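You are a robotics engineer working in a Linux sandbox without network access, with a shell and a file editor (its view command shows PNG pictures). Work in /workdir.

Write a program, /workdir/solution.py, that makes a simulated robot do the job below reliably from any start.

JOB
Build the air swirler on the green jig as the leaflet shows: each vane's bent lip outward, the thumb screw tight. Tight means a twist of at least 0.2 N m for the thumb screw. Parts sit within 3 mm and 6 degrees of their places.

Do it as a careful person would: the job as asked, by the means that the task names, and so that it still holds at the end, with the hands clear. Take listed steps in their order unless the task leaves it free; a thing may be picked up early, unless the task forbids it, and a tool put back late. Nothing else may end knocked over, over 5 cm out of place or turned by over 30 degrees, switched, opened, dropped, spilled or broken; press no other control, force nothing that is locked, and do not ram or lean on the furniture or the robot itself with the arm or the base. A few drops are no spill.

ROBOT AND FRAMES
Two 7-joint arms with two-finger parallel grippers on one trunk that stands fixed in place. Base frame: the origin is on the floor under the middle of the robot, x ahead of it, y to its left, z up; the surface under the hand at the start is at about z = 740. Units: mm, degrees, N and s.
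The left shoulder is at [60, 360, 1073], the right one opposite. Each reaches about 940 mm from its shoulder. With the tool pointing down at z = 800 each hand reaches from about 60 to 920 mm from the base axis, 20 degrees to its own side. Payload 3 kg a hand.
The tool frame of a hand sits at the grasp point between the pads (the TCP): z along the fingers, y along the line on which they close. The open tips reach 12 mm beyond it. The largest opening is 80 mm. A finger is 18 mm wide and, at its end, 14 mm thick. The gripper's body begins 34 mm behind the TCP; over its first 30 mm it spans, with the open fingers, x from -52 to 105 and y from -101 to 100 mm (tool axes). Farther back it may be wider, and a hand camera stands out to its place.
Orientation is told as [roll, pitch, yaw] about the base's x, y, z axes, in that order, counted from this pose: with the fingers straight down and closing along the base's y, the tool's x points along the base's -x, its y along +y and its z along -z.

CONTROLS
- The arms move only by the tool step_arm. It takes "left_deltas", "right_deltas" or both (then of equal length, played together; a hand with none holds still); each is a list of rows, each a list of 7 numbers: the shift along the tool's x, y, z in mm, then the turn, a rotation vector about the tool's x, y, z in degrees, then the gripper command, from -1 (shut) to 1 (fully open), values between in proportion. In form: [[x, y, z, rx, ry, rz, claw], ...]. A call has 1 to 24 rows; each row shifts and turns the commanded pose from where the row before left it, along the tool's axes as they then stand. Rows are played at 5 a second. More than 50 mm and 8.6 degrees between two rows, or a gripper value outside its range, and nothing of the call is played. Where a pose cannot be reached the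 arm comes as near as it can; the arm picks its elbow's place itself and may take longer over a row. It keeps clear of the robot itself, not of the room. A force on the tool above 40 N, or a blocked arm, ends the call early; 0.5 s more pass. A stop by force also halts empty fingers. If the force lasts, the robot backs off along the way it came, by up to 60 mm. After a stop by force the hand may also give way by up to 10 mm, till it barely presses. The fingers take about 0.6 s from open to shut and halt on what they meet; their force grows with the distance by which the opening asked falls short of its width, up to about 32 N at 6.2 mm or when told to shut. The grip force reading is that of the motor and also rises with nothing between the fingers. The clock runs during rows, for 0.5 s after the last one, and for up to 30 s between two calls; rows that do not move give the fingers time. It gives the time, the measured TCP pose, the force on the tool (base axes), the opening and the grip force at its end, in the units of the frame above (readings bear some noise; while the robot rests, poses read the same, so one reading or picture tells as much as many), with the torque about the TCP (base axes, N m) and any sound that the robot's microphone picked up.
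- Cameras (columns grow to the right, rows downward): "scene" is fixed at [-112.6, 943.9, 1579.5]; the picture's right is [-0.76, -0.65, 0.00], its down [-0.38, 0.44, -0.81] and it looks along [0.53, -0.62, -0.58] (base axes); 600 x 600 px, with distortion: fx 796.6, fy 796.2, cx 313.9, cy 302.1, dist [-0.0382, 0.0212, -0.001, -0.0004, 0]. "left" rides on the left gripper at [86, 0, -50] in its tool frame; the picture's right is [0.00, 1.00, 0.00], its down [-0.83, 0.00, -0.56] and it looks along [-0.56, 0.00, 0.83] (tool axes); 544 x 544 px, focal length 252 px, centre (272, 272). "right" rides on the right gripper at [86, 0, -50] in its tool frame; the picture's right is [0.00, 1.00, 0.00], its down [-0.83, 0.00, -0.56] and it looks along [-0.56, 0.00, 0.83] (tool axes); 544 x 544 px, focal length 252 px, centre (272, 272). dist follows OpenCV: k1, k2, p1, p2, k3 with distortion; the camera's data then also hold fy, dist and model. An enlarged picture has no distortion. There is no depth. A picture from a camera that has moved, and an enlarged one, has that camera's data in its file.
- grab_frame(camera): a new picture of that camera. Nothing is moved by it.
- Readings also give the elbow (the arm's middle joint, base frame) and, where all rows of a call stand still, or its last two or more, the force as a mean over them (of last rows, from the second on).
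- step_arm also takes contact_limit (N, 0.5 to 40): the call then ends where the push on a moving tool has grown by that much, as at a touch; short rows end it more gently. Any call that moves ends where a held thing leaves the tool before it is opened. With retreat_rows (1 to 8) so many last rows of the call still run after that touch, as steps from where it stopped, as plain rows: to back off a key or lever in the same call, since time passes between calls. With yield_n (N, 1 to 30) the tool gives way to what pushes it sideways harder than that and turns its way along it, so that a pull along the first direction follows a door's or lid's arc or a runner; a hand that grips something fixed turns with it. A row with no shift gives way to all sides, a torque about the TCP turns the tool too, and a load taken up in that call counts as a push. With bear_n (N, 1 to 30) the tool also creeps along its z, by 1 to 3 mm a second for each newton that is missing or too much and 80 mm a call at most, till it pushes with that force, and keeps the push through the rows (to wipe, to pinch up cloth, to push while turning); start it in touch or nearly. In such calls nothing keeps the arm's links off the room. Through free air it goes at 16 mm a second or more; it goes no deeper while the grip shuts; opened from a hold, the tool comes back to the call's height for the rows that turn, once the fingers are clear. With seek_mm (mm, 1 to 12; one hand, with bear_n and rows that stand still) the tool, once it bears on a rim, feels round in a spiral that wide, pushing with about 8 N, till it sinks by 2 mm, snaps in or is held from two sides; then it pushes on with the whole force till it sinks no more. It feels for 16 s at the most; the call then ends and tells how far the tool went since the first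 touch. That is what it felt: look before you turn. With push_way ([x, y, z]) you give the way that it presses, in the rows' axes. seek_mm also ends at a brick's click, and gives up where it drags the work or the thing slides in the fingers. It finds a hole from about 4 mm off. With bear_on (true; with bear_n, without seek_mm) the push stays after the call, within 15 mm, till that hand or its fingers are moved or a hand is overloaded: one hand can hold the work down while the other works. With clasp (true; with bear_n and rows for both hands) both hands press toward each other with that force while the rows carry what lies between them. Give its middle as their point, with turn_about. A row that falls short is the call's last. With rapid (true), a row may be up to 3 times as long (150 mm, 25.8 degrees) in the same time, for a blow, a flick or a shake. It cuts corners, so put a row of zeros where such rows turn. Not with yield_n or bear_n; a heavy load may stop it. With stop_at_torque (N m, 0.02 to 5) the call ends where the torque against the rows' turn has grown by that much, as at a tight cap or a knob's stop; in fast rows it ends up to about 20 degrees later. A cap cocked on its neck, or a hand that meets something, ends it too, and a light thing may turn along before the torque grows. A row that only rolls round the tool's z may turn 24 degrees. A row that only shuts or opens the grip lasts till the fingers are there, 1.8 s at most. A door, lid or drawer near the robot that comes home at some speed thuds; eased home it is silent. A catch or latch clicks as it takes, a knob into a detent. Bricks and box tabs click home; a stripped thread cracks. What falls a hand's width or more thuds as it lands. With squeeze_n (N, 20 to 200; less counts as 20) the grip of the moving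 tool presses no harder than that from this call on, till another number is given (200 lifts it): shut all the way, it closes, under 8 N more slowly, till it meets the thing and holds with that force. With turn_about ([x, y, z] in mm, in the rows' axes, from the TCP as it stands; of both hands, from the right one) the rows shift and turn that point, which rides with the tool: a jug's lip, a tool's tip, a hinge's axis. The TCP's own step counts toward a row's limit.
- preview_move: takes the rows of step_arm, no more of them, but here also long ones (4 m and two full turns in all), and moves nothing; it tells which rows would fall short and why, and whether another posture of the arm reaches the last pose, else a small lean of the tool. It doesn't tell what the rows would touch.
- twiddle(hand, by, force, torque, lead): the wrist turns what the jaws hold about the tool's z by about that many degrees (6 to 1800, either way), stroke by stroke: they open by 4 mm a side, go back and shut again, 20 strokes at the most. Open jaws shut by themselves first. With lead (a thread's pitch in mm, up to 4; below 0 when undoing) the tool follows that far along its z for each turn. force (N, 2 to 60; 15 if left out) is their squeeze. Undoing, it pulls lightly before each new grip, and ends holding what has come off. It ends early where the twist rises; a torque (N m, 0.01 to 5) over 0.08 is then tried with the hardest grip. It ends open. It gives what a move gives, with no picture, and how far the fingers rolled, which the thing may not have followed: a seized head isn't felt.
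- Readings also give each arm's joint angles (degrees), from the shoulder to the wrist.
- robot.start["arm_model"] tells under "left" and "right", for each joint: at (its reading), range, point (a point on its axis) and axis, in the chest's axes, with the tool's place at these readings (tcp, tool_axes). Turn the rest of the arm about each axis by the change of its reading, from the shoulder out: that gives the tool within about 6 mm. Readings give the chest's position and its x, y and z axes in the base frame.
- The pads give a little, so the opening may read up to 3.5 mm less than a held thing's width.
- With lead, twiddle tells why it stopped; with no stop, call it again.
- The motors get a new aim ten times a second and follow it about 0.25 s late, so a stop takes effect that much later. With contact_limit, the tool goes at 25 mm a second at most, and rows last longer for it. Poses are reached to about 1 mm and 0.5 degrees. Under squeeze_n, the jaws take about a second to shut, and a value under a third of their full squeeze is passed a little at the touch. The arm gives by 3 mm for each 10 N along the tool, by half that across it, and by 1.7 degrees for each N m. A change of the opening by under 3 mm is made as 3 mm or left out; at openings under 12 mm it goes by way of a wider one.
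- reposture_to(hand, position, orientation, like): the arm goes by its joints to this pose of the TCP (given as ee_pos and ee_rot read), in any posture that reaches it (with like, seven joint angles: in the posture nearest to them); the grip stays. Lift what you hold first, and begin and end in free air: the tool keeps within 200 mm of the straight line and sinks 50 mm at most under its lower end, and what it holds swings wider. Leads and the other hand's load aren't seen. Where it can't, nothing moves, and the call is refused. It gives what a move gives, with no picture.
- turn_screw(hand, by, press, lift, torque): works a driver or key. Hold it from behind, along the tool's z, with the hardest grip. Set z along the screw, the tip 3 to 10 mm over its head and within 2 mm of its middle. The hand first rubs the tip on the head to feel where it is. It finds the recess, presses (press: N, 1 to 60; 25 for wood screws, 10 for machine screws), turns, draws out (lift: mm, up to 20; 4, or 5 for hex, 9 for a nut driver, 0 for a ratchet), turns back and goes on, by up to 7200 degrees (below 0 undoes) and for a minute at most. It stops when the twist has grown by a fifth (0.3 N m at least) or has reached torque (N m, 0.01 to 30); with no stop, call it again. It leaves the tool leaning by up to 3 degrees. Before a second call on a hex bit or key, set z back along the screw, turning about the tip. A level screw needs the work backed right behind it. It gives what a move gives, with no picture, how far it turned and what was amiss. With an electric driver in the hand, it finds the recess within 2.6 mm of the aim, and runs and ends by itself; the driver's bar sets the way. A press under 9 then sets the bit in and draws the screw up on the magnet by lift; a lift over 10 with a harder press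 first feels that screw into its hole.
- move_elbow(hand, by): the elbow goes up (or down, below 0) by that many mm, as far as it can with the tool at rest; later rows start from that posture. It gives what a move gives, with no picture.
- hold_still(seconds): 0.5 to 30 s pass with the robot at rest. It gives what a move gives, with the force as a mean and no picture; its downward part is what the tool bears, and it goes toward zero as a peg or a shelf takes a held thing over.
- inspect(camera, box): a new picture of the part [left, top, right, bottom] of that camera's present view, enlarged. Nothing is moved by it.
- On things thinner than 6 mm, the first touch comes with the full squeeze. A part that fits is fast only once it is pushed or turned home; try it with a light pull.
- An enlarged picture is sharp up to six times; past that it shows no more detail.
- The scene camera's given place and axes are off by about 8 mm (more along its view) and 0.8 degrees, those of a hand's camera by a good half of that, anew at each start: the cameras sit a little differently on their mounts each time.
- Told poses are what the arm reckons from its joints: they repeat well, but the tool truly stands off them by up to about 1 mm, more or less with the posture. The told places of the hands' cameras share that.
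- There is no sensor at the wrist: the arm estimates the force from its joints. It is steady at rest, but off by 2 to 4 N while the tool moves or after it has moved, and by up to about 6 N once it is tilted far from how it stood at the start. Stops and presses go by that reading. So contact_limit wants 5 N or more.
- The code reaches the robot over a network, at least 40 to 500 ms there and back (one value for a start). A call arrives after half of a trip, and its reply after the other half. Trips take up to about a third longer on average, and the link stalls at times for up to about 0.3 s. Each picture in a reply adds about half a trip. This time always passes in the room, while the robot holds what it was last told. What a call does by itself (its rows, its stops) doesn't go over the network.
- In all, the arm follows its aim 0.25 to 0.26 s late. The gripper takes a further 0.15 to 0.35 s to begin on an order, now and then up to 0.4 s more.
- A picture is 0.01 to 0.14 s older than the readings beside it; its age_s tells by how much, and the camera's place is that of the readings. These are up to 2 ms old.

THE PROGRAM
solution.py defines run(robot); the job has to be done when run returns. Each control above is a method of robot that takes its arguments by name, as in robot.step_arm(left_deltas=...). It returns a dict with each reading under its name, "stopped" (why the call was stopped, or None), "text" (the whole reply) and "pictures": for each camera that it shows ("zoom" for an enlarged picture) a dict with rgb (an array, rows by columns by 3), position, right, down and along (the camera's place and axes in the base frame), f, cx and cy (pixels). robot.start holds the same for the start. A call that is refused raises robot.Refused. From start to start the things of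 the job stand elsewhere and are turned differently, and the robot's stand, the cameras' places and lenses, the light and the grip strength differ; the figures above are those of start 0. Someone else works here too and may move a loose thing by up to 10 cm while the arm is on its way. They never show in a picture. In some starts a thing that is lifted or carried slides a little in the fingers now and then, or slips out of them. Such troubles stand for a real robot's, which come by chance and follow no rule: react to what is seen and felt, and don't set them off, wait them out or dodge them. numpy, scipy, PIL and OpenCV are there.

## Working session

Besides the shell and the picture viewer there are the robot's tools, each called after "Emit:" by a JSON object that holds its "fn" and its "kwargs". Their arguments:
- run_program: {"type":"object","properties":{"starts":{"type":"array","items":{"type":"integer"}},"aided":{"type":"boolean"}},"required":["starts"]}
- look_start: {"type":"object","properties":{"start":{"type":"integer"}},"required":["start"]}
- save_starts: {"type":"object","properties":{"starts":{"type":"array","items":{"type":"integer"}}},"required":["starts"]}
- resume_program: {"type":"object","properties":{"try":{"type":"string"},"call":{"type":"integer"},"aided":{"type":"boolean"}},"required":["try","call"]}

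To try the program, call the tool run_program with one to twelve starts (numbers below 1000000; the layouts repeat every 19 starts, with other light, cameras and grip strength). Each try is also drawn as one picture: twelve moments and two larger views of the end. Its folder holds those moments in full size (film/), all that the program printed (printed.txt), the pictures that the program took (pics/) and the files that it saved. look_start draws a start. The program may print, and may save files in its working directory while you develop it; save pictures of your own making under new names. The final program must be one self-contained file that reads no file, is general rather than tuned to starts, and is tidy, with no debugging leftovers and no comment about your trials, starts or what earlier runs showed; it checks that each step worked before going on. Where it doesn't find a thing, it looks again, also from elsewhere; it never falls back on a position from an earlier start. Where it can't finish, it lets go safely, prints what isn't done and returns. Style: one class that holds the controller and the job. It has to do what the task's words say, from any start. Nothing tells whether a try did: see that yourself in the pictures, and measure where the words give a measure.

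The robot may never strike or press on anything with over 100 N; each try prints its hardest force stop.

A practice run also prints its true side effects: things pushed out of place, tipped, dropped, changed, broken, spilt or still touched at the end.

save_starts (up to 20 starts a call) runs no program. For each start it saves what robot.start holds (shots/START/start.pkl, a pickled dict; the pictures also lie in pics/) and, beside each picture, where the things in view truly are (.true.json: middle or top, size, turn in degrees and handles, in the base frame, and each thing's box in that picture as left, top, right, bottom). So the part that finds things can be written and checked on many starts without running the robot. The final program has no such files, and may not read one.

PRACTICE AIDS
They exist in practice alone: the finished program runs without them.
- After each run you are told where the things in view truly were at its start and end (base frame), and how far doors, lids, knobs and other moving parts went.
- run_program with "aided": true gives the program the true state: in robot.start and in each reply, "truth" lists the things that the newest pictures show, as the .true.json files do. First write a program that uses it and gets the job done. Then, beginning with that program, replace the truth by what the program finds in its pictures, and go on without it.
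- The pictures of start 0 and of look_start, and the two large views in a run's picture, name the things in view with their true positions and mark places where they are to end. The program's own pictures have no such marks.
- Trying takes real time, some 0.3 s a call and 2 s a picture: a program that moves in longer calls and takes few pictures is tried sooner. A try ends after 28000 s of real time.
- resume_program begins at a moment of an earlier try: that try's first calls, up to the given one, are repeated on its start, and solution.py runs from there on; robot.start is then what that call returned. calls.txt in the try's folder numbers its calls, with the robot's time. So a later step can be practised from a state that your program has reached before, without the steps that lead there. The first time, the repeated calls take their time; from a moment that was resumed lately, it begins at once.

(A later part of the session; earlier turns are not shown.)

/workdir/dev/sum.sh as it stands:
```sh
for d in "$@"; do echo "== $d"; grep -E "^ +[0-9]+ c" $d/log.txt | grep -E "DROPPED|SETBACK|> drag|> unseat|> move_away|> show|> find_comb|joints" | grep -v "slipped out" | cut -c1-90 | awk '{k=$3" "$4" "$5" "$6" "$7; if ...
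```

```bash
cd /workdir; cat dev/final.sh; sh dev/final.sh; wc -l solution.py; cd runs; sh ../dev/sum.sh 031_start* | tail -60
```

```text
cd /workdir; cat src/[0-8]*.py src/90_run.txt > solution.py; python3 -c "import solution"; rm -rf __pycache__; awk 'length>120{print FNR": "length}' solution.py
1968 solution.py
== 031_start112
 c47 > move_away thumb screw; c84 !back plate is not where it was; c209 DROP vane 4 <550 -178 874>; c281 DROP shroud plate <688 471 849>;
== 031_start113
 c59 DROP back plate <701 119 821>; c163 DROP vane 2 <662 130 824>; c229 DROP shroud plate <666 345 855>; c277 DROP flame cone <754 102 858>; c295 > move_away flame cone; c295 > drag flame cone; c320 > move_away flame cone; c320 > drag flame cone; c372 !thumb screw is not where it was; c402 DROP thumb screw <496 -6 806>;
== 031_start114
 c241 DROP thumb screw <662 65 876>; c326 > move_away thumb screw; c326 > drag thumb screw;
== 031_start115
 c116 DROP vane 1 <587 31 835>; c162 joints; c224 DROP vane 3 <662 80 827>; c272 joints; c354 DROP flame cone <652 118 856>; c423 DROP thumb screw <638 84 888>;
== 031_start116
 c113 DROP vane 2 <637 -48 876>; c131 > drag vane 2; c298 !flame cone is not where it was; c326 DROP flame cone <700 71 857>; c357 DROP thumb screw <546 -91 813>; c403 DROP thumb screw <606 -1 886>; c421 > move_away thumb screw; c421 > drag thumb screw; c444 > move_away thumb screw; c456 DROP thumb screw <573 -31 780>; c502 DROP thumb screw <663 42 887>;
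== 031_start117
 c44 > move_away thumb screw;
== 031_start118
 c57 DROP back plate <803 70 821>;
== 031_start119
 c77 DROP vane 1 <567 -0 824>; c270 DROP shroud plate <600 20 854>; c337 DROP thumb screw <597 16 886>; c365 DROP thumb screw <505 -70 811>; c415 > move_away thumb screw; c415 > drag thumb screw;
== 031_start120
 c49 > move_away flame cone; c92 DROP back plate <578 53 820>; c200 DROP vane 4 <688 -106 831>; c315 DROP vane 4 <663 -90 844>; c398 DROP vane 5 <720 -48 833>; c444 joints; c484 joints; c518 DROP shroud plate <700 283 854>; c608 DROP thumb screw <620 -15 888>; c626 > move_away thumb screw;
== 031_start121
 c57 DROP back plate <660 34 822>;
== 031_start122
 c130 DROP vane 1 <611 81 824>; c195 joints;
== 031_start123
 c63 DROP back plate <640 68 821>; c238 DROP shroud plate <739 267 858>; c290 DROP flame cone <731 -16 861>;
```

Emit:
{"fn": "run_program", "kwargs": {"starts": [124,125,126,127,128,129,130,131,132,133,134,135]}}

```text
start 124: the program ran to its end; ended at 1009 s after 475 calls; force stops 0; side effects: none; picture: runs/032_start124/film.png
truly, at the start (base frame, mm): back plate middle [538.0, 142.0, 773.0], turned 86.0 degrees; swirl vane middle [626.0, -111.0, 769.0], turned 7.0 degrees; swirl vane middle [630.0, -147.0, 769.0], turned 7.0 degrees; swirl vane middle [634.0, -182.0, 769.0], turned 7.0 degrees; swirl vane middle [638.0, -218.0, 769.0], turned 7.0 degrees; swirl vane middle [643.0, -254.0, 769.0], turned 7.0 degrees; swirl vane middle [647.0, -290.0, 769.0], turned 7.0 degrees; shroud plate middle [633.0, 385.0, 747.0], turned 23.0 degrees; flame cone middle [571.0, -6.0, 750.0], turned -75.0 degrees; thumb screw middle [696.0, -403.0, 754.0], turned 147.0 degrees; vane comb middle [633.0, -203.0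, 745.0], turned -83.0 degrees; screw block middle [770.0, -250.0, 754.0], turned -90.0 degrees
truly, at the end (base frame, mm): back plate middle [700.0, 20.0, 785.0], turned 90.0 degrees; swirl vane middle [659.0, 23.0, 781.0], turned -139.0 degrees; swirl vane middle [676.0, -15.0, 781.0], turned -79.0 degrees; swirl vane middle [741.0, 16.0, 781.0], turned 41.0 degrees; swirl vane middle [723.0, 53.0, 781.0], turned 101.0 degrees; swirl vane middle [682.0, 57.0, 781.0], turned 161.0 degrees; swirl vane middle [718.0, -18.0, 781.0], turned -20.0 degrees; shroud plate middle [700.0, 20.0, 806.0], turned -29.0 degrees; flame cone middle [700.0, 20.0, 824.0], turned -50.0 degrees; thumb screw middle [700.0, 20.0, 826.0], turned -136.0 degrees; screw block middle [770.0, -250.0, 754.0], turned -90.0 degrees; vane comb middle [631.0, -204.0, 745.0], turned -82.0 degrees; parts bin middle [990.0, -450.0, 800.0], turned -94.0 degrees; parts bin middle [990.0, 490.0, 800.0], turned -87.0 degrees

start 125: the program ran to its end; ended at 762 s after 345 calls; force stops 0; side effects: none; picture: runs/032_start125/film.png
truly, at the start (base frame, mm): back plate middle [531.0, 173.0, 773.0], turned -122.0 degrees; swirl vane middle [638.0, -142.0, 769.0], turned -7.0 degrees; swirl vane middle [634.0, -177.0, 769.0], turned -7.0 degrees; swirl vane middle [629.0, -213.0, 769.0], turned -7.0 degrees; swirl vane middle [625.0, -249.0, 769.0], turned -7.0 degrees; swirl vane middle [621.0, -285.0, 769.0], turned -7.0 degrees; swirl vane middle [617.0, -320.0, 769.0], turned -7.0 degrees; shroud plate middle [503.0, 416.0, 747.0], turned -177.0 degrees; flame cone middle [886.0, -250.0, 750.0], turned 16.0 degrees; thumb screw middle [548.0, -89.0, 754.0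], turned -172.0 degrees; vane comb middle [623.0, -233.0, 745.0], turned -97.0 degrees; screw block middle [720.0, -250.0, 754.0], turned -90.0 degrees; swirler leaflet middle [924.0, 82.0, 873.0], turned -81.0 degrees
truly, at the end (base frame, mm): back plate middle [650.0, 20.0, 785.0], turned -150.0 degrees; swirl vane middle [609.0, 24.0, 781.0], turned -139.0 degrees; swirl vane middle [626.0, -13.0, 781.0], turned -79.0 degrees; swirl vane middle [674.0, 54.0, 781.0], turned 101.0 degrees; swirl vane middle [691.0, 16.0, 781.0], turned 40.0 degrees; swirl vane middle [633.0, 58.0, 781.0], turned 160.0 degrees; shroud plate middle [650.0, 20.0, 806.0], turned 149.0 degrees; flame cone middle [650.0, 20.0, 824.0], turned 87.0 degrees; thumb screw middle [650.0, 20.0, 826.0], turned 88.0 degrees; screw block middle [720.0, -250.0, 754.0], turned -90.0 degrees; vane comb middle [623.0, -233.0, 745.0], turned -96.0 degrees; parts bin middle [940.0, -450.0, 800.0], turned -94.0 degrees; parts bin middle [940.0, 490.0, 800.0], turned -87.0 degrees; swirler leaflet middle [924.0, 82.0, 873.0], turned -81.0 degrees

start 126: the program ran to its end; ended at 725 s after 314 calls; force stops 0; side effects: none; picture: runs/032_start126/film.png
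truly, at the start (base frame, mm): back plate middle [508.0, 184.0, 773.0], turned -173.0 degrees; swirl vane middle [514.0, -172.0, 769.0], turned -13.0 degrees; swirl vane middle [506.0, -207.0, 769.0], turned -13.0 degrees; swirl vane middle [498.0, -242.0, 769.0], turned -13.0 degrees; swirl vane middle [490.0, -278.0, 769.0], turned -13.0 degrees; swirl vane middle [482.0, -313.0, 769.0], turned -13.0 degrees; swirl vane middle [474.0, -348.0, 769.0], turned -13.0 degrees; shroud plate middle [626.0, 394.0, 747.0], turned 100.0 degrees; flame cone middle [698.0, -391.0, 750.0], turned 149.0 degrees; thumb screw middle [769.0, -186.0, 754.0], turned 64.0 degrees; vane comb middle [490.0, -262.0, 745.0], turned -103.0 degrees; screw block middle [720.0, -300.0, 754.0], turned -90.0 degrees
truly, at the end (base frame, mm): back plate middle [650.0, -30.0, 785.0], turned 150.0 degrees; swirl vane middle [668.0, -67.0, 781.0], turned -20.0 degrees; swirl vane middle [609.0, -27.0, 781.0], turned -138.0 degrees; swirl vane middle [626.0, -64.0, 781.0], turned -79.0 degrees; swirl vane middle [673.0, 4.0, 781.0], turned 101.0 degrees; swirl vane middle [691.0, -33.0, 781.0], turned 41.0 degrees; swirl vane middle [632.0, 7.0, 781.0], turned 160.0 degrees; shroud plate middle [650.0, -30.0, 806.0], turned 90.0 degrees; flame cone middle [650.0, -30.0, 824.0], turned 178.0 degrees; thumb screw middle [650.0, -30.0, 826.0], turned 92.0 degrees; screw block middle [720.0, -300.0, 754.0], turned -90.0 degrees; parts bin middle [940.0, 440.0, 800.0], turned -87.0 degrees; vane comb middle [490.0, -262.0, 745.0], turned -103.0 degrees; parts bin middle [940.0, -500.0, 800.0], turned -94.0 degrees

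start 127: the program ran to its end; ended at 667 s after 279 calls; force stops 0; side effects: none; picture: runs/032_start127/film.png
truly, at the start (base frame, mm): back plate middle [815.0, 274.0, 773.0], turned 94.0 degrees; swirl vane middle [678.0, -110.0, 769.0], turned 1.0 degrees; swirl vane middle [678.0, -146.0, 769.0], turned 1.0 degrees; swirl vane middle [679.0, -182.0, 769.0], turned 1.0 degrees; swirl vane middle [679.0, -218.0, 769.0], turned 1.0 degrees; swirl vane middle [680.0, -254.0, 769.0], turned 1.0 degrees; swirl vane middle [680.0, -290.0, 769.0], turned 1.0 degrees; shroud plate middle [721.0, 466.0, 747.0], turned -136.0 degrees; flame cone middle [887.0, -96.0, 750.0], turned 155.0 degrees; thumb screw middle [612.0, 60.0, 754.0], turned 57.0 degrees; vane comb middle [675.0, -203.0, 745.0], turned -89.0 degrees; screw block middle [820.0, -200.0, 754.0], turned -90.0 degrees; swirler leaflet middle [1052.0, 152.0, 873.0], turned -85.0 degrees
truly, at the end (base frame, mm): back plate middle [750.0, 70.0, 785.0], turned 89.0 degrees; swirl vane middle [791.0, 66.0, 781.0], turned 40.0 degrees; swirl vane middle [774.0, 103.0, 781.0], turned 100.0 degrees; swirl vane middle [709.0, 74.0, 781.0], turned -139.0 degrees; swirl vane middle [767.0, 32.0, 781.0], turned -20.0 degrees; swirl vane middle [726.0, 37.0, 781.0], turned -79.0 degrees; swirl vane middle [733.0, 107.0, 781.0], turned 160.0 degrees; shroud plate middle [750.0, 70.0, 806.0], turned -151.0 degrees; flame cone middle [750.0, 70.0, 824.0], turned 109.0 degrees; thumb screw middle [750.0, 70.0, 826.0], turned 94.0 degrees; vane comb middle [675.0, -203.0, 745.0], turned -89.0 degrees; screw block middle [820.0, -200.0, 754.0], turned -90.0 degrees; parts bin middle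 [1040.0, -400.0, 800.0], turned -94.0 degrees

start 128: the program ran to its end; ended at 820 s after 279 calls; force stops 0; side effects: none; picture: runs/032_start128/film.png
truly, at the start (base frame, mm): back plate middle [536.0, 267.0, 773.0], turned -158.0 degrees; swirl vane middle [484.0, -88.0, 769.0], turned 1.0 degrees; swirl vane middle [485.0, -124.0, 769.0], turned 1.0 degrees; swirl vane middle [485.0, -160.0, 769.0], turned 1.0 degrees; swirl vane middle [486.0, -196.0, 769.0], turned 1.0 degrees; swirl vane middle [486.0, -232.0, 769.0], turned 1.0 degrees; swirl vane middle [486.0, -268.0, 769.0], turned 1.0 degrees; shroud plate middle [648.0, 476.0, 747.0], turned 152.0 degrees; flame cone middle [744.0, -202.0, 750.0], turned 158.0 degrees; thumb screw middle [593.0, -353.0, 754.0], turned -3.0 degrees; vane comb middle [482.0, -181.0, 745.0], turned -89.0 degrees; screw block middle [670.0, -200.0, 754.0], turned -90.0 degrees; parts bin middle [890.0, -400.0, 800.0], turned -94.0 degrees
truly, at the end (base frame, mm): back plate middle [600.0, 70.0, 785.0], turned -151.0 degrees; swirl vane middle [559.0, 74.0, 781.0], turned -140.0 degrees; swirl vane middle [617.0, 32.0, 781.0], turned -21.0 degrees; swirl vane middle [576.0, 37.0, 781.0], turned -80.0 degrees; swirl vane middle [625.0, 103.0, 781.0], turned 99.0 degrees; swirl vane middle [641.0, 66.0, 781.0], turned 41.0 degrees; swirl vane middle [584.0, 108.0, 781.0], turned 159.0 degrees; shroud plate middle [600.0, 70.0, 806.0], turned 89.0 degrees; flame cone middle [600.0, 70.0, 824.0], turned 171.0 degrees; thumb screw middle [600.0, 70.0, 826.0], turned 76.0 degrees; parts bin middle [890.0, -400.0, 800.0], turned -94.0 degrees; screw block middle [670.0, -200.0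, 754.0], turned -90.0 degrees; parts bin middle [890.0, 540.0, 800.0], turned -87.0 degrees; swirler leaflet middle [909.0, 151.0, 873.0], turned -91.0 degrees; vane comb middle [482.0, -181.0, 745.0], turned -89.0 degrees

start 129: the program ran to its end; ended at 652 s after 283 calls; force stops 0; side effects: none; picture: runs/032_start129/film.png
truly, at the start (base frame, mm): back plate middle [528.0, 300.0, 773.0], turned -178.0 degrees; swirl vane middle [575.0, -52.0, 769.0], turned 10.0 degrees; swirl vane middle [581.0, -87.0, 769.0], turned 10.0 degrees; swirl vane middle [587.0, -123.0, 769.0], turned 10.0 degrees; swirl vane middle [593.0, -158.0, 769.0], turned 10.0 degrees; swirl vane middle [599.0, -194.0, 769.0], turned 10.0 degrees; swirl vane middle [605.0, -229.0, 769.0], turned 10.0 degrees; shroud plate middle [612.0, 521.0, 747.0], turned -3.0 degrees; flame cone middle [791.0, -185.0, 750.0], turned 34.0 degrees; thumb screw middle [699.0, 217.0, 754.0], turned 107.0 degrees; screw block middle [670.0, -150.0, 754.0], turned -90.0 degrees; vane comb middle [587.0, -144.0, 745.0], turned -80.0 degrees; swirler leaflet middle [872.0, 154.0, 873.0], turned -96.0 degrees; parts bin middle [890.0, -350.0, 800.0], turned -94.0 degrees
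truly, at the end (base frame, mm): back plate middle [600.0, 120.0, 785.0], turned 151.0 degrees; swirl vane middle [559.0, 123.0, 781.0], turned -140.0 degrees; swirl vane middle [618.0, 83.0, 781.0], turned -19.0 degrees; swirl vane middle [576.0, 86.0, 781.0], turned -79.0 degrees; swirl vane middle [623.0, 154.0, 781.0], turned 101.0 degrees; swirl vane middle [641.0, 117.0, 781.0], turned 41.0 degrees; swirl vane middle [582.0, 157.0, 781.0], turned 161.0 degrees; shroud plate middle [600.0, 120.0, 806.0], turned -30.0 degrees; flame cone middle [600.0, 120.0, 824.0], turned 169.0 degrees; thumb screw middle [600.0, 120.0, 826.0], turned 97.0 degrees; parts bin middle [890.0, -350.0, 800.0], turned -94.0 degrees; swirler leaflet middle [872.0, 154.0, 873.0], turned -96.0 degrees; screw block middle [670.0, -150.0, 754.0], turned -90.0 degrees; parts bin middle [890.0, 590.0, 800.0], turned -87.0 degrees; vane comb middle [587.0, -144.0, 745.0], turned -80.0 degrees

start 130: the program ran to its end; ended at 649 s after 295 calls; force stops 0; side effects: none; picture: runs/032_start130/film.png
truly, at the start (base frame, mm): back plate middle [619.0, 318.0, 773.0], turned 39.0 degrees; swirl vane middle [528.0, 28.0, 769.0], turned 38.0 degrees; swirl vane middle [550.0, -1.0, 769.0], turned 38.0 degrees; swirl vane middle [572.0, -29.0, 769.0], turned 38.0 degrees; swirl vane middle [594.0, -58.0, 769.0], turned 38.0 degrees; swirl vane middle [616.0, -86.0, 769.0], turned 38.0 degrees; swirl vane middle [638.0, -115.0, 769.0], turned 38.0 degrees; shroud plate middle [647.0, 537.0, 747.0], turned 137.0 degrees; flame cone middle [604.0, 168.0, 750.0], turned 20.0 degrees; thumb screw middle [619.0, -276.0, 754.0], turned 65.0 degrees; screw block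 middle [770.0, -200.0, 754.0], turned -90.0 degrees; vane comb middle [582.0, -48.0, 745.0], turned -52.0 degrees
truly, at the end (base frame, mm): back plate middle [700.0, 70.0, 785.0], turned 30.0 degrees; swirl vane middle [677.0, 36.0, 781.0], turned -80.0 degrees; swirl vane middle [724.0, 104.0, 781.0], turned 101.0 degrees; swirl vane middle [683.0, 107.0, 781.0], turned 161.0 degrees; swirl vane middle [742.0, 66.0, 781.0], turned 41.0 degrees; swirl vane middle [718.0, 32.0, 781.0], turned -20.0 degrees; swirl vane middle [659.0, 73.0, 781.0], turned -139.0 degrees; shroud plate middle [700.0, 70.0, 806.0], turned 90.0 degrees; flame cone middle [701.0, 69.0, 824.0], turned 3.0 degrees; thumb screw middle [700.0, 70.0, 826.0], turned 80.0 degrees; screw block middle [770.0, -200.0, 754.0], turned -90.0 degrees; parts bin middle [990.0, -400.0, 800.0], turned -94.0 degrees; swirler leaflet middle [926.0, 82.0, 873.0], turned -72.0 degrees; parts bin middle [990.0, 540.0, 800.0], turned -87.0 degrees

start 131: the program ran to its end; ended at 704 s after 323 calls; force stops 0; side effects: none; picture: runs/032_start131/film.png
truly, at the start (base frame, mm): back plate middle [753.0, 236.0, 773.0], turned 46.0 degrees; swirl vane middle [533.0, -68.0, 769.0], turned 12.0 degrees; swirl vane middle [541.0, -103.0, 769.0], turned 12.0 degrees; swirl vane middle [548.0, -139.0, 769.0], turned 12.0 degrees; swirl vane middle [555.0, -174.0, 769.0], turned 12.0 degrees; swirl vane middle [563.0, -209.0, 769.0], turned 12.0 degrees; swirl vane middle [570.0, -244.0, 769.0], turned 12.0 degrees; shroud plate middle [686.0, 514.0, 747.0], turned -5.0 degrees; flame cone middle [834.0, -86.0, 750.0], turned 139.0 degrees; thumb screw middle [846.0,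 50.0, 754.0], turned 49.0 degrees; vane comb middle [549.0, -160.0, 745.0], turned -78.0 degrees; screw block middle [770.0, -200.0, 754.0], turned -90.0 degrees
truly, at the end (base frame, mm): back plate middle [700.0, 70.0, 785.0], turned 29.0 degrees; swirl vane middle [659.0, 74.0, 781.0], turned -141.0 degrees; swirl vane middle [676.0, 37.0, 781.0], turned -80.0 degrees; swirl vane middle [724.0, 103.0, 781.0], turned 100.0 degrees; swirl vane middle [683.0, 107.0, 781.0], turned 160.0 degrees; swirl vane middle [741.0, 66.0, 781.0], turned 40.0 degrees; swirl vane middle [717.0, 32.0, 781.0], turned -21.0 degrees; shroud plate middle [699.0, 70.0, 806.0], turned -31.0 degrees; flame cone middle [700.0, 70.0, 824.0], turned -179.0 degrees; thumb screw middle [700.0, 70.0, 826.0], turned 99.0 degrees; screw block middle [770.0, -200.0, 754.0], turned -90.0 degrees; vane comb middle [549.0, -160.0, 745.0], turned -78.0 degrees; parts bin middle [990.0, -400.0, 800.0], turned -94.0 degrees; parts bin middle [990.0, 540.0, 800.0], turned -87.0 degrees

start 132: the program ran to its end; ended at 753 s after 340 calls; force stops 0; side effects: none; picture: runs/032_start132/film.png
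truly, at the start (base frame, mm): back plate middle [502.0, 157.0, 773.0], turned 45.0 degrees; swirl vane middle [580.0, 1.0, 769.0], turned -30.0 degrees; swirl vane middle [562.0, -30.0, 769.0], turned -30.0 degrees; swirl vane middle [544.0, -61.0, 769.0], turned -30.0 degrees; swirl vane middle [526.0, -92.0, 769.0], turned -30.0 degrees; swirl vane middle [507.0, -123.0, 769.0], turned -30.0 degrees; swirl vane middle [489.0, -155.0, 769.0], turned -30.0 degrees; shroud plate middle [655.0, 420.0, 747.0], turned -147.0 degrees; flame cone middle [832.0, 79.0, 750.0], turned -71.0 degrees; thumb screw middle [794.0, -39.0, 754.0], turned -171.0 degrees; vane comb middle [530.0, -77.0, 745.0], turned -120.0 degrees; screw block middle [770.0, -150.0, 754.0], turned -90.0 degrees
truly, at the end (base frame, mm): back plate middle [700.0, 120.0, 785.0], turned 30.0 degrees; swirl vane middle [741.0, 116.0, 781.0], turned 41.0 degrees; swirl vane middle [659.0, 124.0, 781.0], turned -139.0 degrees; swirl vane middle [718.0, 82.0, 781.0], turned -20.0 degrees; swirl vane middle [676.0, 87.0, 781.0], turned -79.0 degrees; swirl vane middle [724.0, 153.0, 781.0], turned 102.0 degrees; swirl vane middle [683.0, 158.0, 781.0], turned 160.0 degrees; shroud plate middle [700.0, 119.0, 806.0], turned 150.0 degrees; flame cone middle [701.0, 120.0, 824.0], turned -4.0 degrees; thumb screw middle [700.0, 120.0, 826.0], turned 83.0 degrees; screw block middle [770.0, -150.0, 754.0], turned -90.0 degrees; parts bin middle [990.0, -350.0, 800.0], turned -94.0 degrees

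start 133: the program ran to its end; ended at 674 s after 307 calls; force stops 0; side effects: none; picture: runs/032_start133/film.png
truly, at the start (base frame, mm): back plate middle [502.0, 136.0, 773.0], turned 143.0 degrees; swirl vane middle [482.0, -108.0, 769.0], turned 25.0 degrees; swirl vane middle [497.0, -141.0, 769.0], turned 25.0 degrees; swirl vane middle [513.0, -174.0, 769.0], turned 25.0 degrees; swirl vane middle [528.0, -206.0, 769.0], turned 25.0 degrees; swirl vane middle [543.0, -239.0, 769.0], turned 25.0 degrees; swirl vane middle [559.0, -271.0, 769.0], turned 25.0 degrees; shroud plate middle [577.0, 442.0, 747.0], turned 116.0 degrees; flame cone middle [773.0, -108.0, 750.0], turned -2.0 degrees; thumb screw middle [793.0, 106.0, 754.0], turned -111.0 degrees; vane comb middle [518.0, -194.0, 745.0], turned -65.0 degrees; screw block middle [720.0, -250.0, 754.0], turned -90.0 degrees; swirler leaflet middle [941.0, 88.0, 873.0], turned -86.0 degrees
truly, at the end (base frame, mm): back plate middle [650.0, 20.0, 785.0], turned 150.0 degrees; swirl vane middle [627.0, -14.0, 781.0], turned -79.0 degrees; swirl vane middle [674.0, 54.0, 781.0], turned 99.0 degrees; swirl vane middle [633.0, 58.0, 781.0], turned 160.0 degrees; swirl vane middle [609.0, 24.0, 781.0], turned -139.0 degrees; swirl vane middle [692.0, 16.0, 781.0], turned 41.0 degrees; swirl vane middle [668.0, -18.0, 781.0], turned -20.0 degrees; shroud plate middle [651.0, 20.0, 806.0], turned 90.0 degrees; flame cone middle [650.0, 20.0, 824.0], turned 14.0 degrees; thumb screw middle [650.0, 20.0, 826.0], turned 91.0 degrees; screw block middle [720.0, -250.0, 754.0], turned -90.0 degrees; parts bin middle [940.0, -450.0, 800.0], turned -94.0 degrees; parts bin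 middle [940.0, 490.0, 800.0], turned -87.0 degrees; vane comb middle [518.0, -194.0, 745.0], turned -65.0 degrees; swirler leaflet middle [941.0, 88.0, 873.0], turned -86.0 degrees

start 134: the program ran to its end; ended at 631 s after 280 calls; force stops 0; side effects: none; picture: runs/032_start134/film.png
truly, at the start (base frame, mm): back plate middle [687.0, 299.0, 773.0], turned -76.0 degrees; swirl vane middle [548.0, -4.0, 769.0], turned -36.0 degrees; swirl vane middle [527.0, -33.0, 769.0], turned -36.0 degrees; swirl vane middle [506.0, -62.0, 769.0], turned -36.0 degrees; swirl vane middle [485.0, -91.0, 769.0], turned -36.0 degrees; swirl vane middle [464.0, -121.0, 769.0], turned -36.0 degrees; swirl vane middle [443.0, -150.0, 769.0], turned -36.0 degrees; shroud plate middle [702.0, 492.0, 747.0], turned -121.0 degrees; flame cone middle [761.0, -223.0, 750.0], turned 27.0 degrees; thumb screw middle [676.0, -84.0, 754.0], turned -96.0 degrees; vane comb middle [491.0, -77.0, 745.0], turned -126.0 degrees; screw block middle [720.0, -150.0, 754.0], turned -90.0 degrees
truly, at the end (base frame, mm): back plate middle [650.0, 120.0, 785.0], turned -89.0 degrees; swirl vane middle [691.0, 117.0, 781.0], turned 41.0 degrees; swirl vane middle [609.0, 123.0, 781.0], turned -138.0 degrees; swirl vane middle [668.0, 83.0, 781.0], turned -19.0 degrees; swirl vane middle [627.0, 86.0, 781.0], turned -78.0 degrees; swirl vane middle [673.0, 154.0, 781.0], turned 101.0 degrees; swirl vane middle [632.0, 157.0, 781.0], turned 161.0 degrees; shroud plate middle [650.0, 120.0, 806.0], turned -150.0 degrees; flame cone middle [651.0, 120.0, 824.0], turned 35.0 degrees; thumb screw middle [650.0, 120.0, 826.0], turned 107.0 degrees; parts bin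 middle [940.0, -350.0, 800.0], turned -94.0 degrees; screw block middle [720.0, -150.0, 754.0], turned -90.0 degrees; parts bin middle [940.0, 590.0, 800.0], turned -87.0 degrees

start 135: the program ran to its end; ended at 872 s after 381 calls; force stops 0; side effects: none; picture: runs/032_start135/film.png
truly, at the start (base frame, mm): back plate middle [477.0, 223.0, 773.0], turned -94.0 degrees; swirl vane middle [622.0, -71.0, 769.0], turned 0.0 degrees; swirl vane middle [622.0, -107.0, 769.0], turned 0.0 degrees; swirl vane middle [622.0, -143.0, 769.0], turned 0.0 degrees; swirl vane middle [622.0, -179.0, 769.0], turned 0.0 degrees; swirl vane middle [622.0, -215.0, 769.0], turned 0.0 degrees; swirl vane middle [622.0, -251.0, 769.0], turned 0.0 degrees; shroud plate middle [671.0, 460.0, 747.0], turned 146.0 degrees; flame cone middle [537.0, 25.0, 750.0], turned 60.0 degrees; thumb screw middle [785.0, -270.0, 754.0], turned -139.0 degrees; vane comb middle [618.0, -163.0, 745.0], turned -90.0 degrees; screw block middle [770.0, -200.0, 754.0], turned -90.0 degrees
truly, at the end (base frame, mm): back plate middle [700.0, 70.0, 785.0], turned -91.0 degrees; swirl vane middle [659.0, 74.0, 781.0], turned -140.0 degrees; swirl vane middle [683.0, 107.0, 781.0], turned 160.0 degrees; swirl vane middle [741.0, 66.0, 781.0], turned 40.0 degrees; swirl vane middle [724.0, 103.0, 781.0], turned 99.0 degrees; swirl vane middle [676.0, 37.0, 781.0], turned -80.0 degrees; swirl vane middle [717.0, 32.0, 781.0], turned -20.0 degrees; shroud plate middle [700.0, 69.0, 806.0], turned 90.0 degrees; flame cone middle [700.0, 69.0, 824.0], turned 62.0 degrees; thumb screw middle [700.0, 70.0, 826.0], turned 85.0 degrees; screw block middle [770.0, -200.0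, 754.0], turned -90.0 degrees; vane comb middle [618.0, -164.0, 745.0], turned -90.0 degrees; parts bin middle [990.0, -400.0, 800.0], turned -94.0 degrees; swirler leaflet middle [945.0, 125.0, 873.0], turned -79.0 degrees; parts bin middle [990.0, 540.0, 800.0], turned -87.0 degrees
```

```bash
cd /workdir/runs; for d in 032_start*; do echo "== $d"; cat $d/printed.txt; done; echo; tail -12 032_start125/calls.txt | cut -c1-400; ls 032_start125
```

```text
== 032_start124
== 032_start125
== 032_start126
== 032_start127
== 032_start128
== 032_start129
== 032_start130
== 032_start131
== 032_start132
== 032_start133
== 032_start134
== 032_start135

334 643.8 s twiddle
335 644.6 s step_arm
336 650.0 s step_arm
337 715.8 s twiddle
338 716.6 s step_arm
339 722.1 s step_arm
340 752.5 s twiddle
341 753.4 s step_arm
342 754.6 s step_arm
343 757.8 s step_arm
344 758.0 s inspect
345 761.7 s step_arm
calls.txt
film
film.png
pics
printed.txt
solution.py
```

View /workdir/runs/032_start125/film.png

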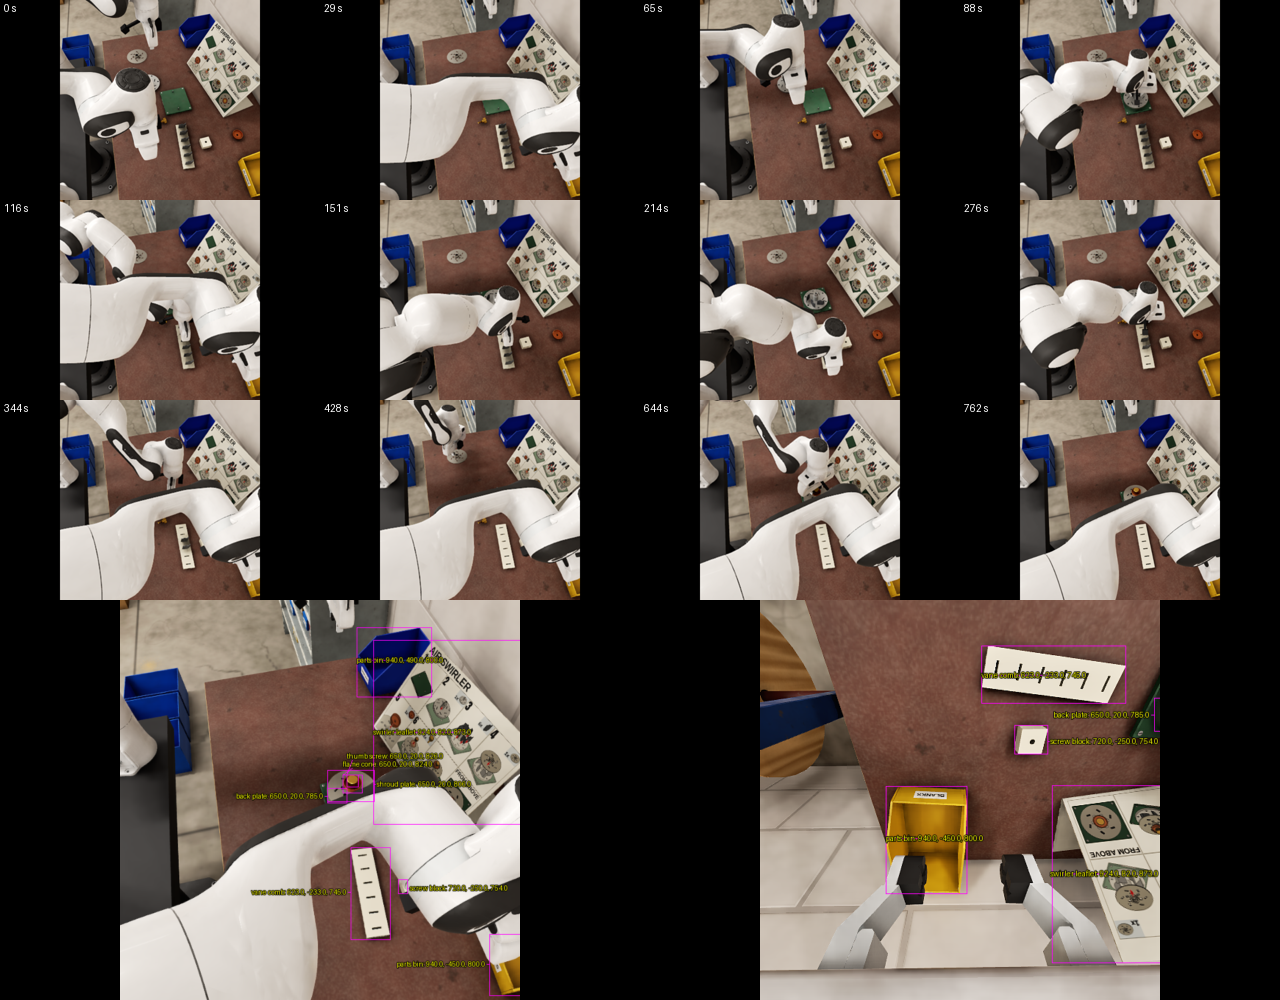

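```bash
cd /workdir/runs/032_start125; ls pics | grep png | tail -40 | tr '\n' ' '; echo; sed -n 200,262p calls.txt | tr '\n' ';'
```

```text
136_zoom.png 145_zoom.png 155_zoom.png 157_zoom.png 169_zoom.png 171_zoom.png 173_zoom.png 175_zoom.png 178_zoom.png 180_zoom.png 182_zoom.png 184_zoom.png 188_zoom.png 198_zoom.png 202_zoom.png 216_zoom.png 224_zoom.png 226_zoom.png 234_zoom.png 243_zoom.png 247_zoom.png 255_zoom.png 265_zoom.png 268_zoom.png 275_zoom.png 284_zoom.png 288_zoom.png 291_zoom.png 299_zoom.png 308_zoom.png 312_zoom.png 320_zoom.png 330_zoom.png 333_zoom.png 343_zoom.png 354_zoom.png 363_zoom.png 373_zoom.png 375_zoom.png 392_zoom.png 
200 336.0 s step_arm;201 337.2 s step_arm;202 338.5 s step_arm;203 341.1 s step_arm;204 342.8 s step_arm;205 344.0 s step_arm;206 345.4 s step_arm;207 345.6 s inspect;208 347.1 s step_arm;209 350.3 s step_arm;210 353.0 s step_arm;211 353.1 s inspect;212 356.0 s step_arm;213 357.4 s step_arm;214 359.6 s step_arm;215 361.3 s step_arm;216 362.7 s step_arm;217 365.8 s step_arm;218 365.9 s inspect;219 367.6 s step_arm;220 368.9 s step_arm;221 370.1 s step_arm;222 371.4 s step_arm;223 372.6 s step_arm;224 375.2 s step_arm;225 377.1 s step_arm;226 378.4 s step_arm;227 379.8 s step_arm;228 379.9 s inspect;229 382.9 s step_arm;230 383.1 s inspect;231 385.9 s step_arm;232 387.4 s step_arm;233 389.6 s step_arm;234 391.3 s step_arm;235 392.5 s step_arm;236 397.3 s step_arm;237 397.4 s inspect;238 399.1 s step_arm;239 400.4 s step_arm;240 401.6 s step_arm;241 404.3 s step_arm;242 406.3 s step_arm;243 407.6 s step_arm;244 409.0 s step_arm;245 409.1 s inspect;246 410.9 s step_arm;247 415.0 s step_arm;248 418.3 s step_arm;249 418.4 s inspect;250 421.1 s step_arm;251 424.8 s step_arm;252 425.0 s inspect;253 427.8 s step_arm;254 429.2 s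 step_arm;255 431.5 s step_arm;256 433.1 s step_arm;257 434.4 s step_arm;258 438.1 s step_arm;259 438.2 s inspect;260 439.9 s step_arm;261 441.2 s step_arm;262 442.4 s step_arm;
```

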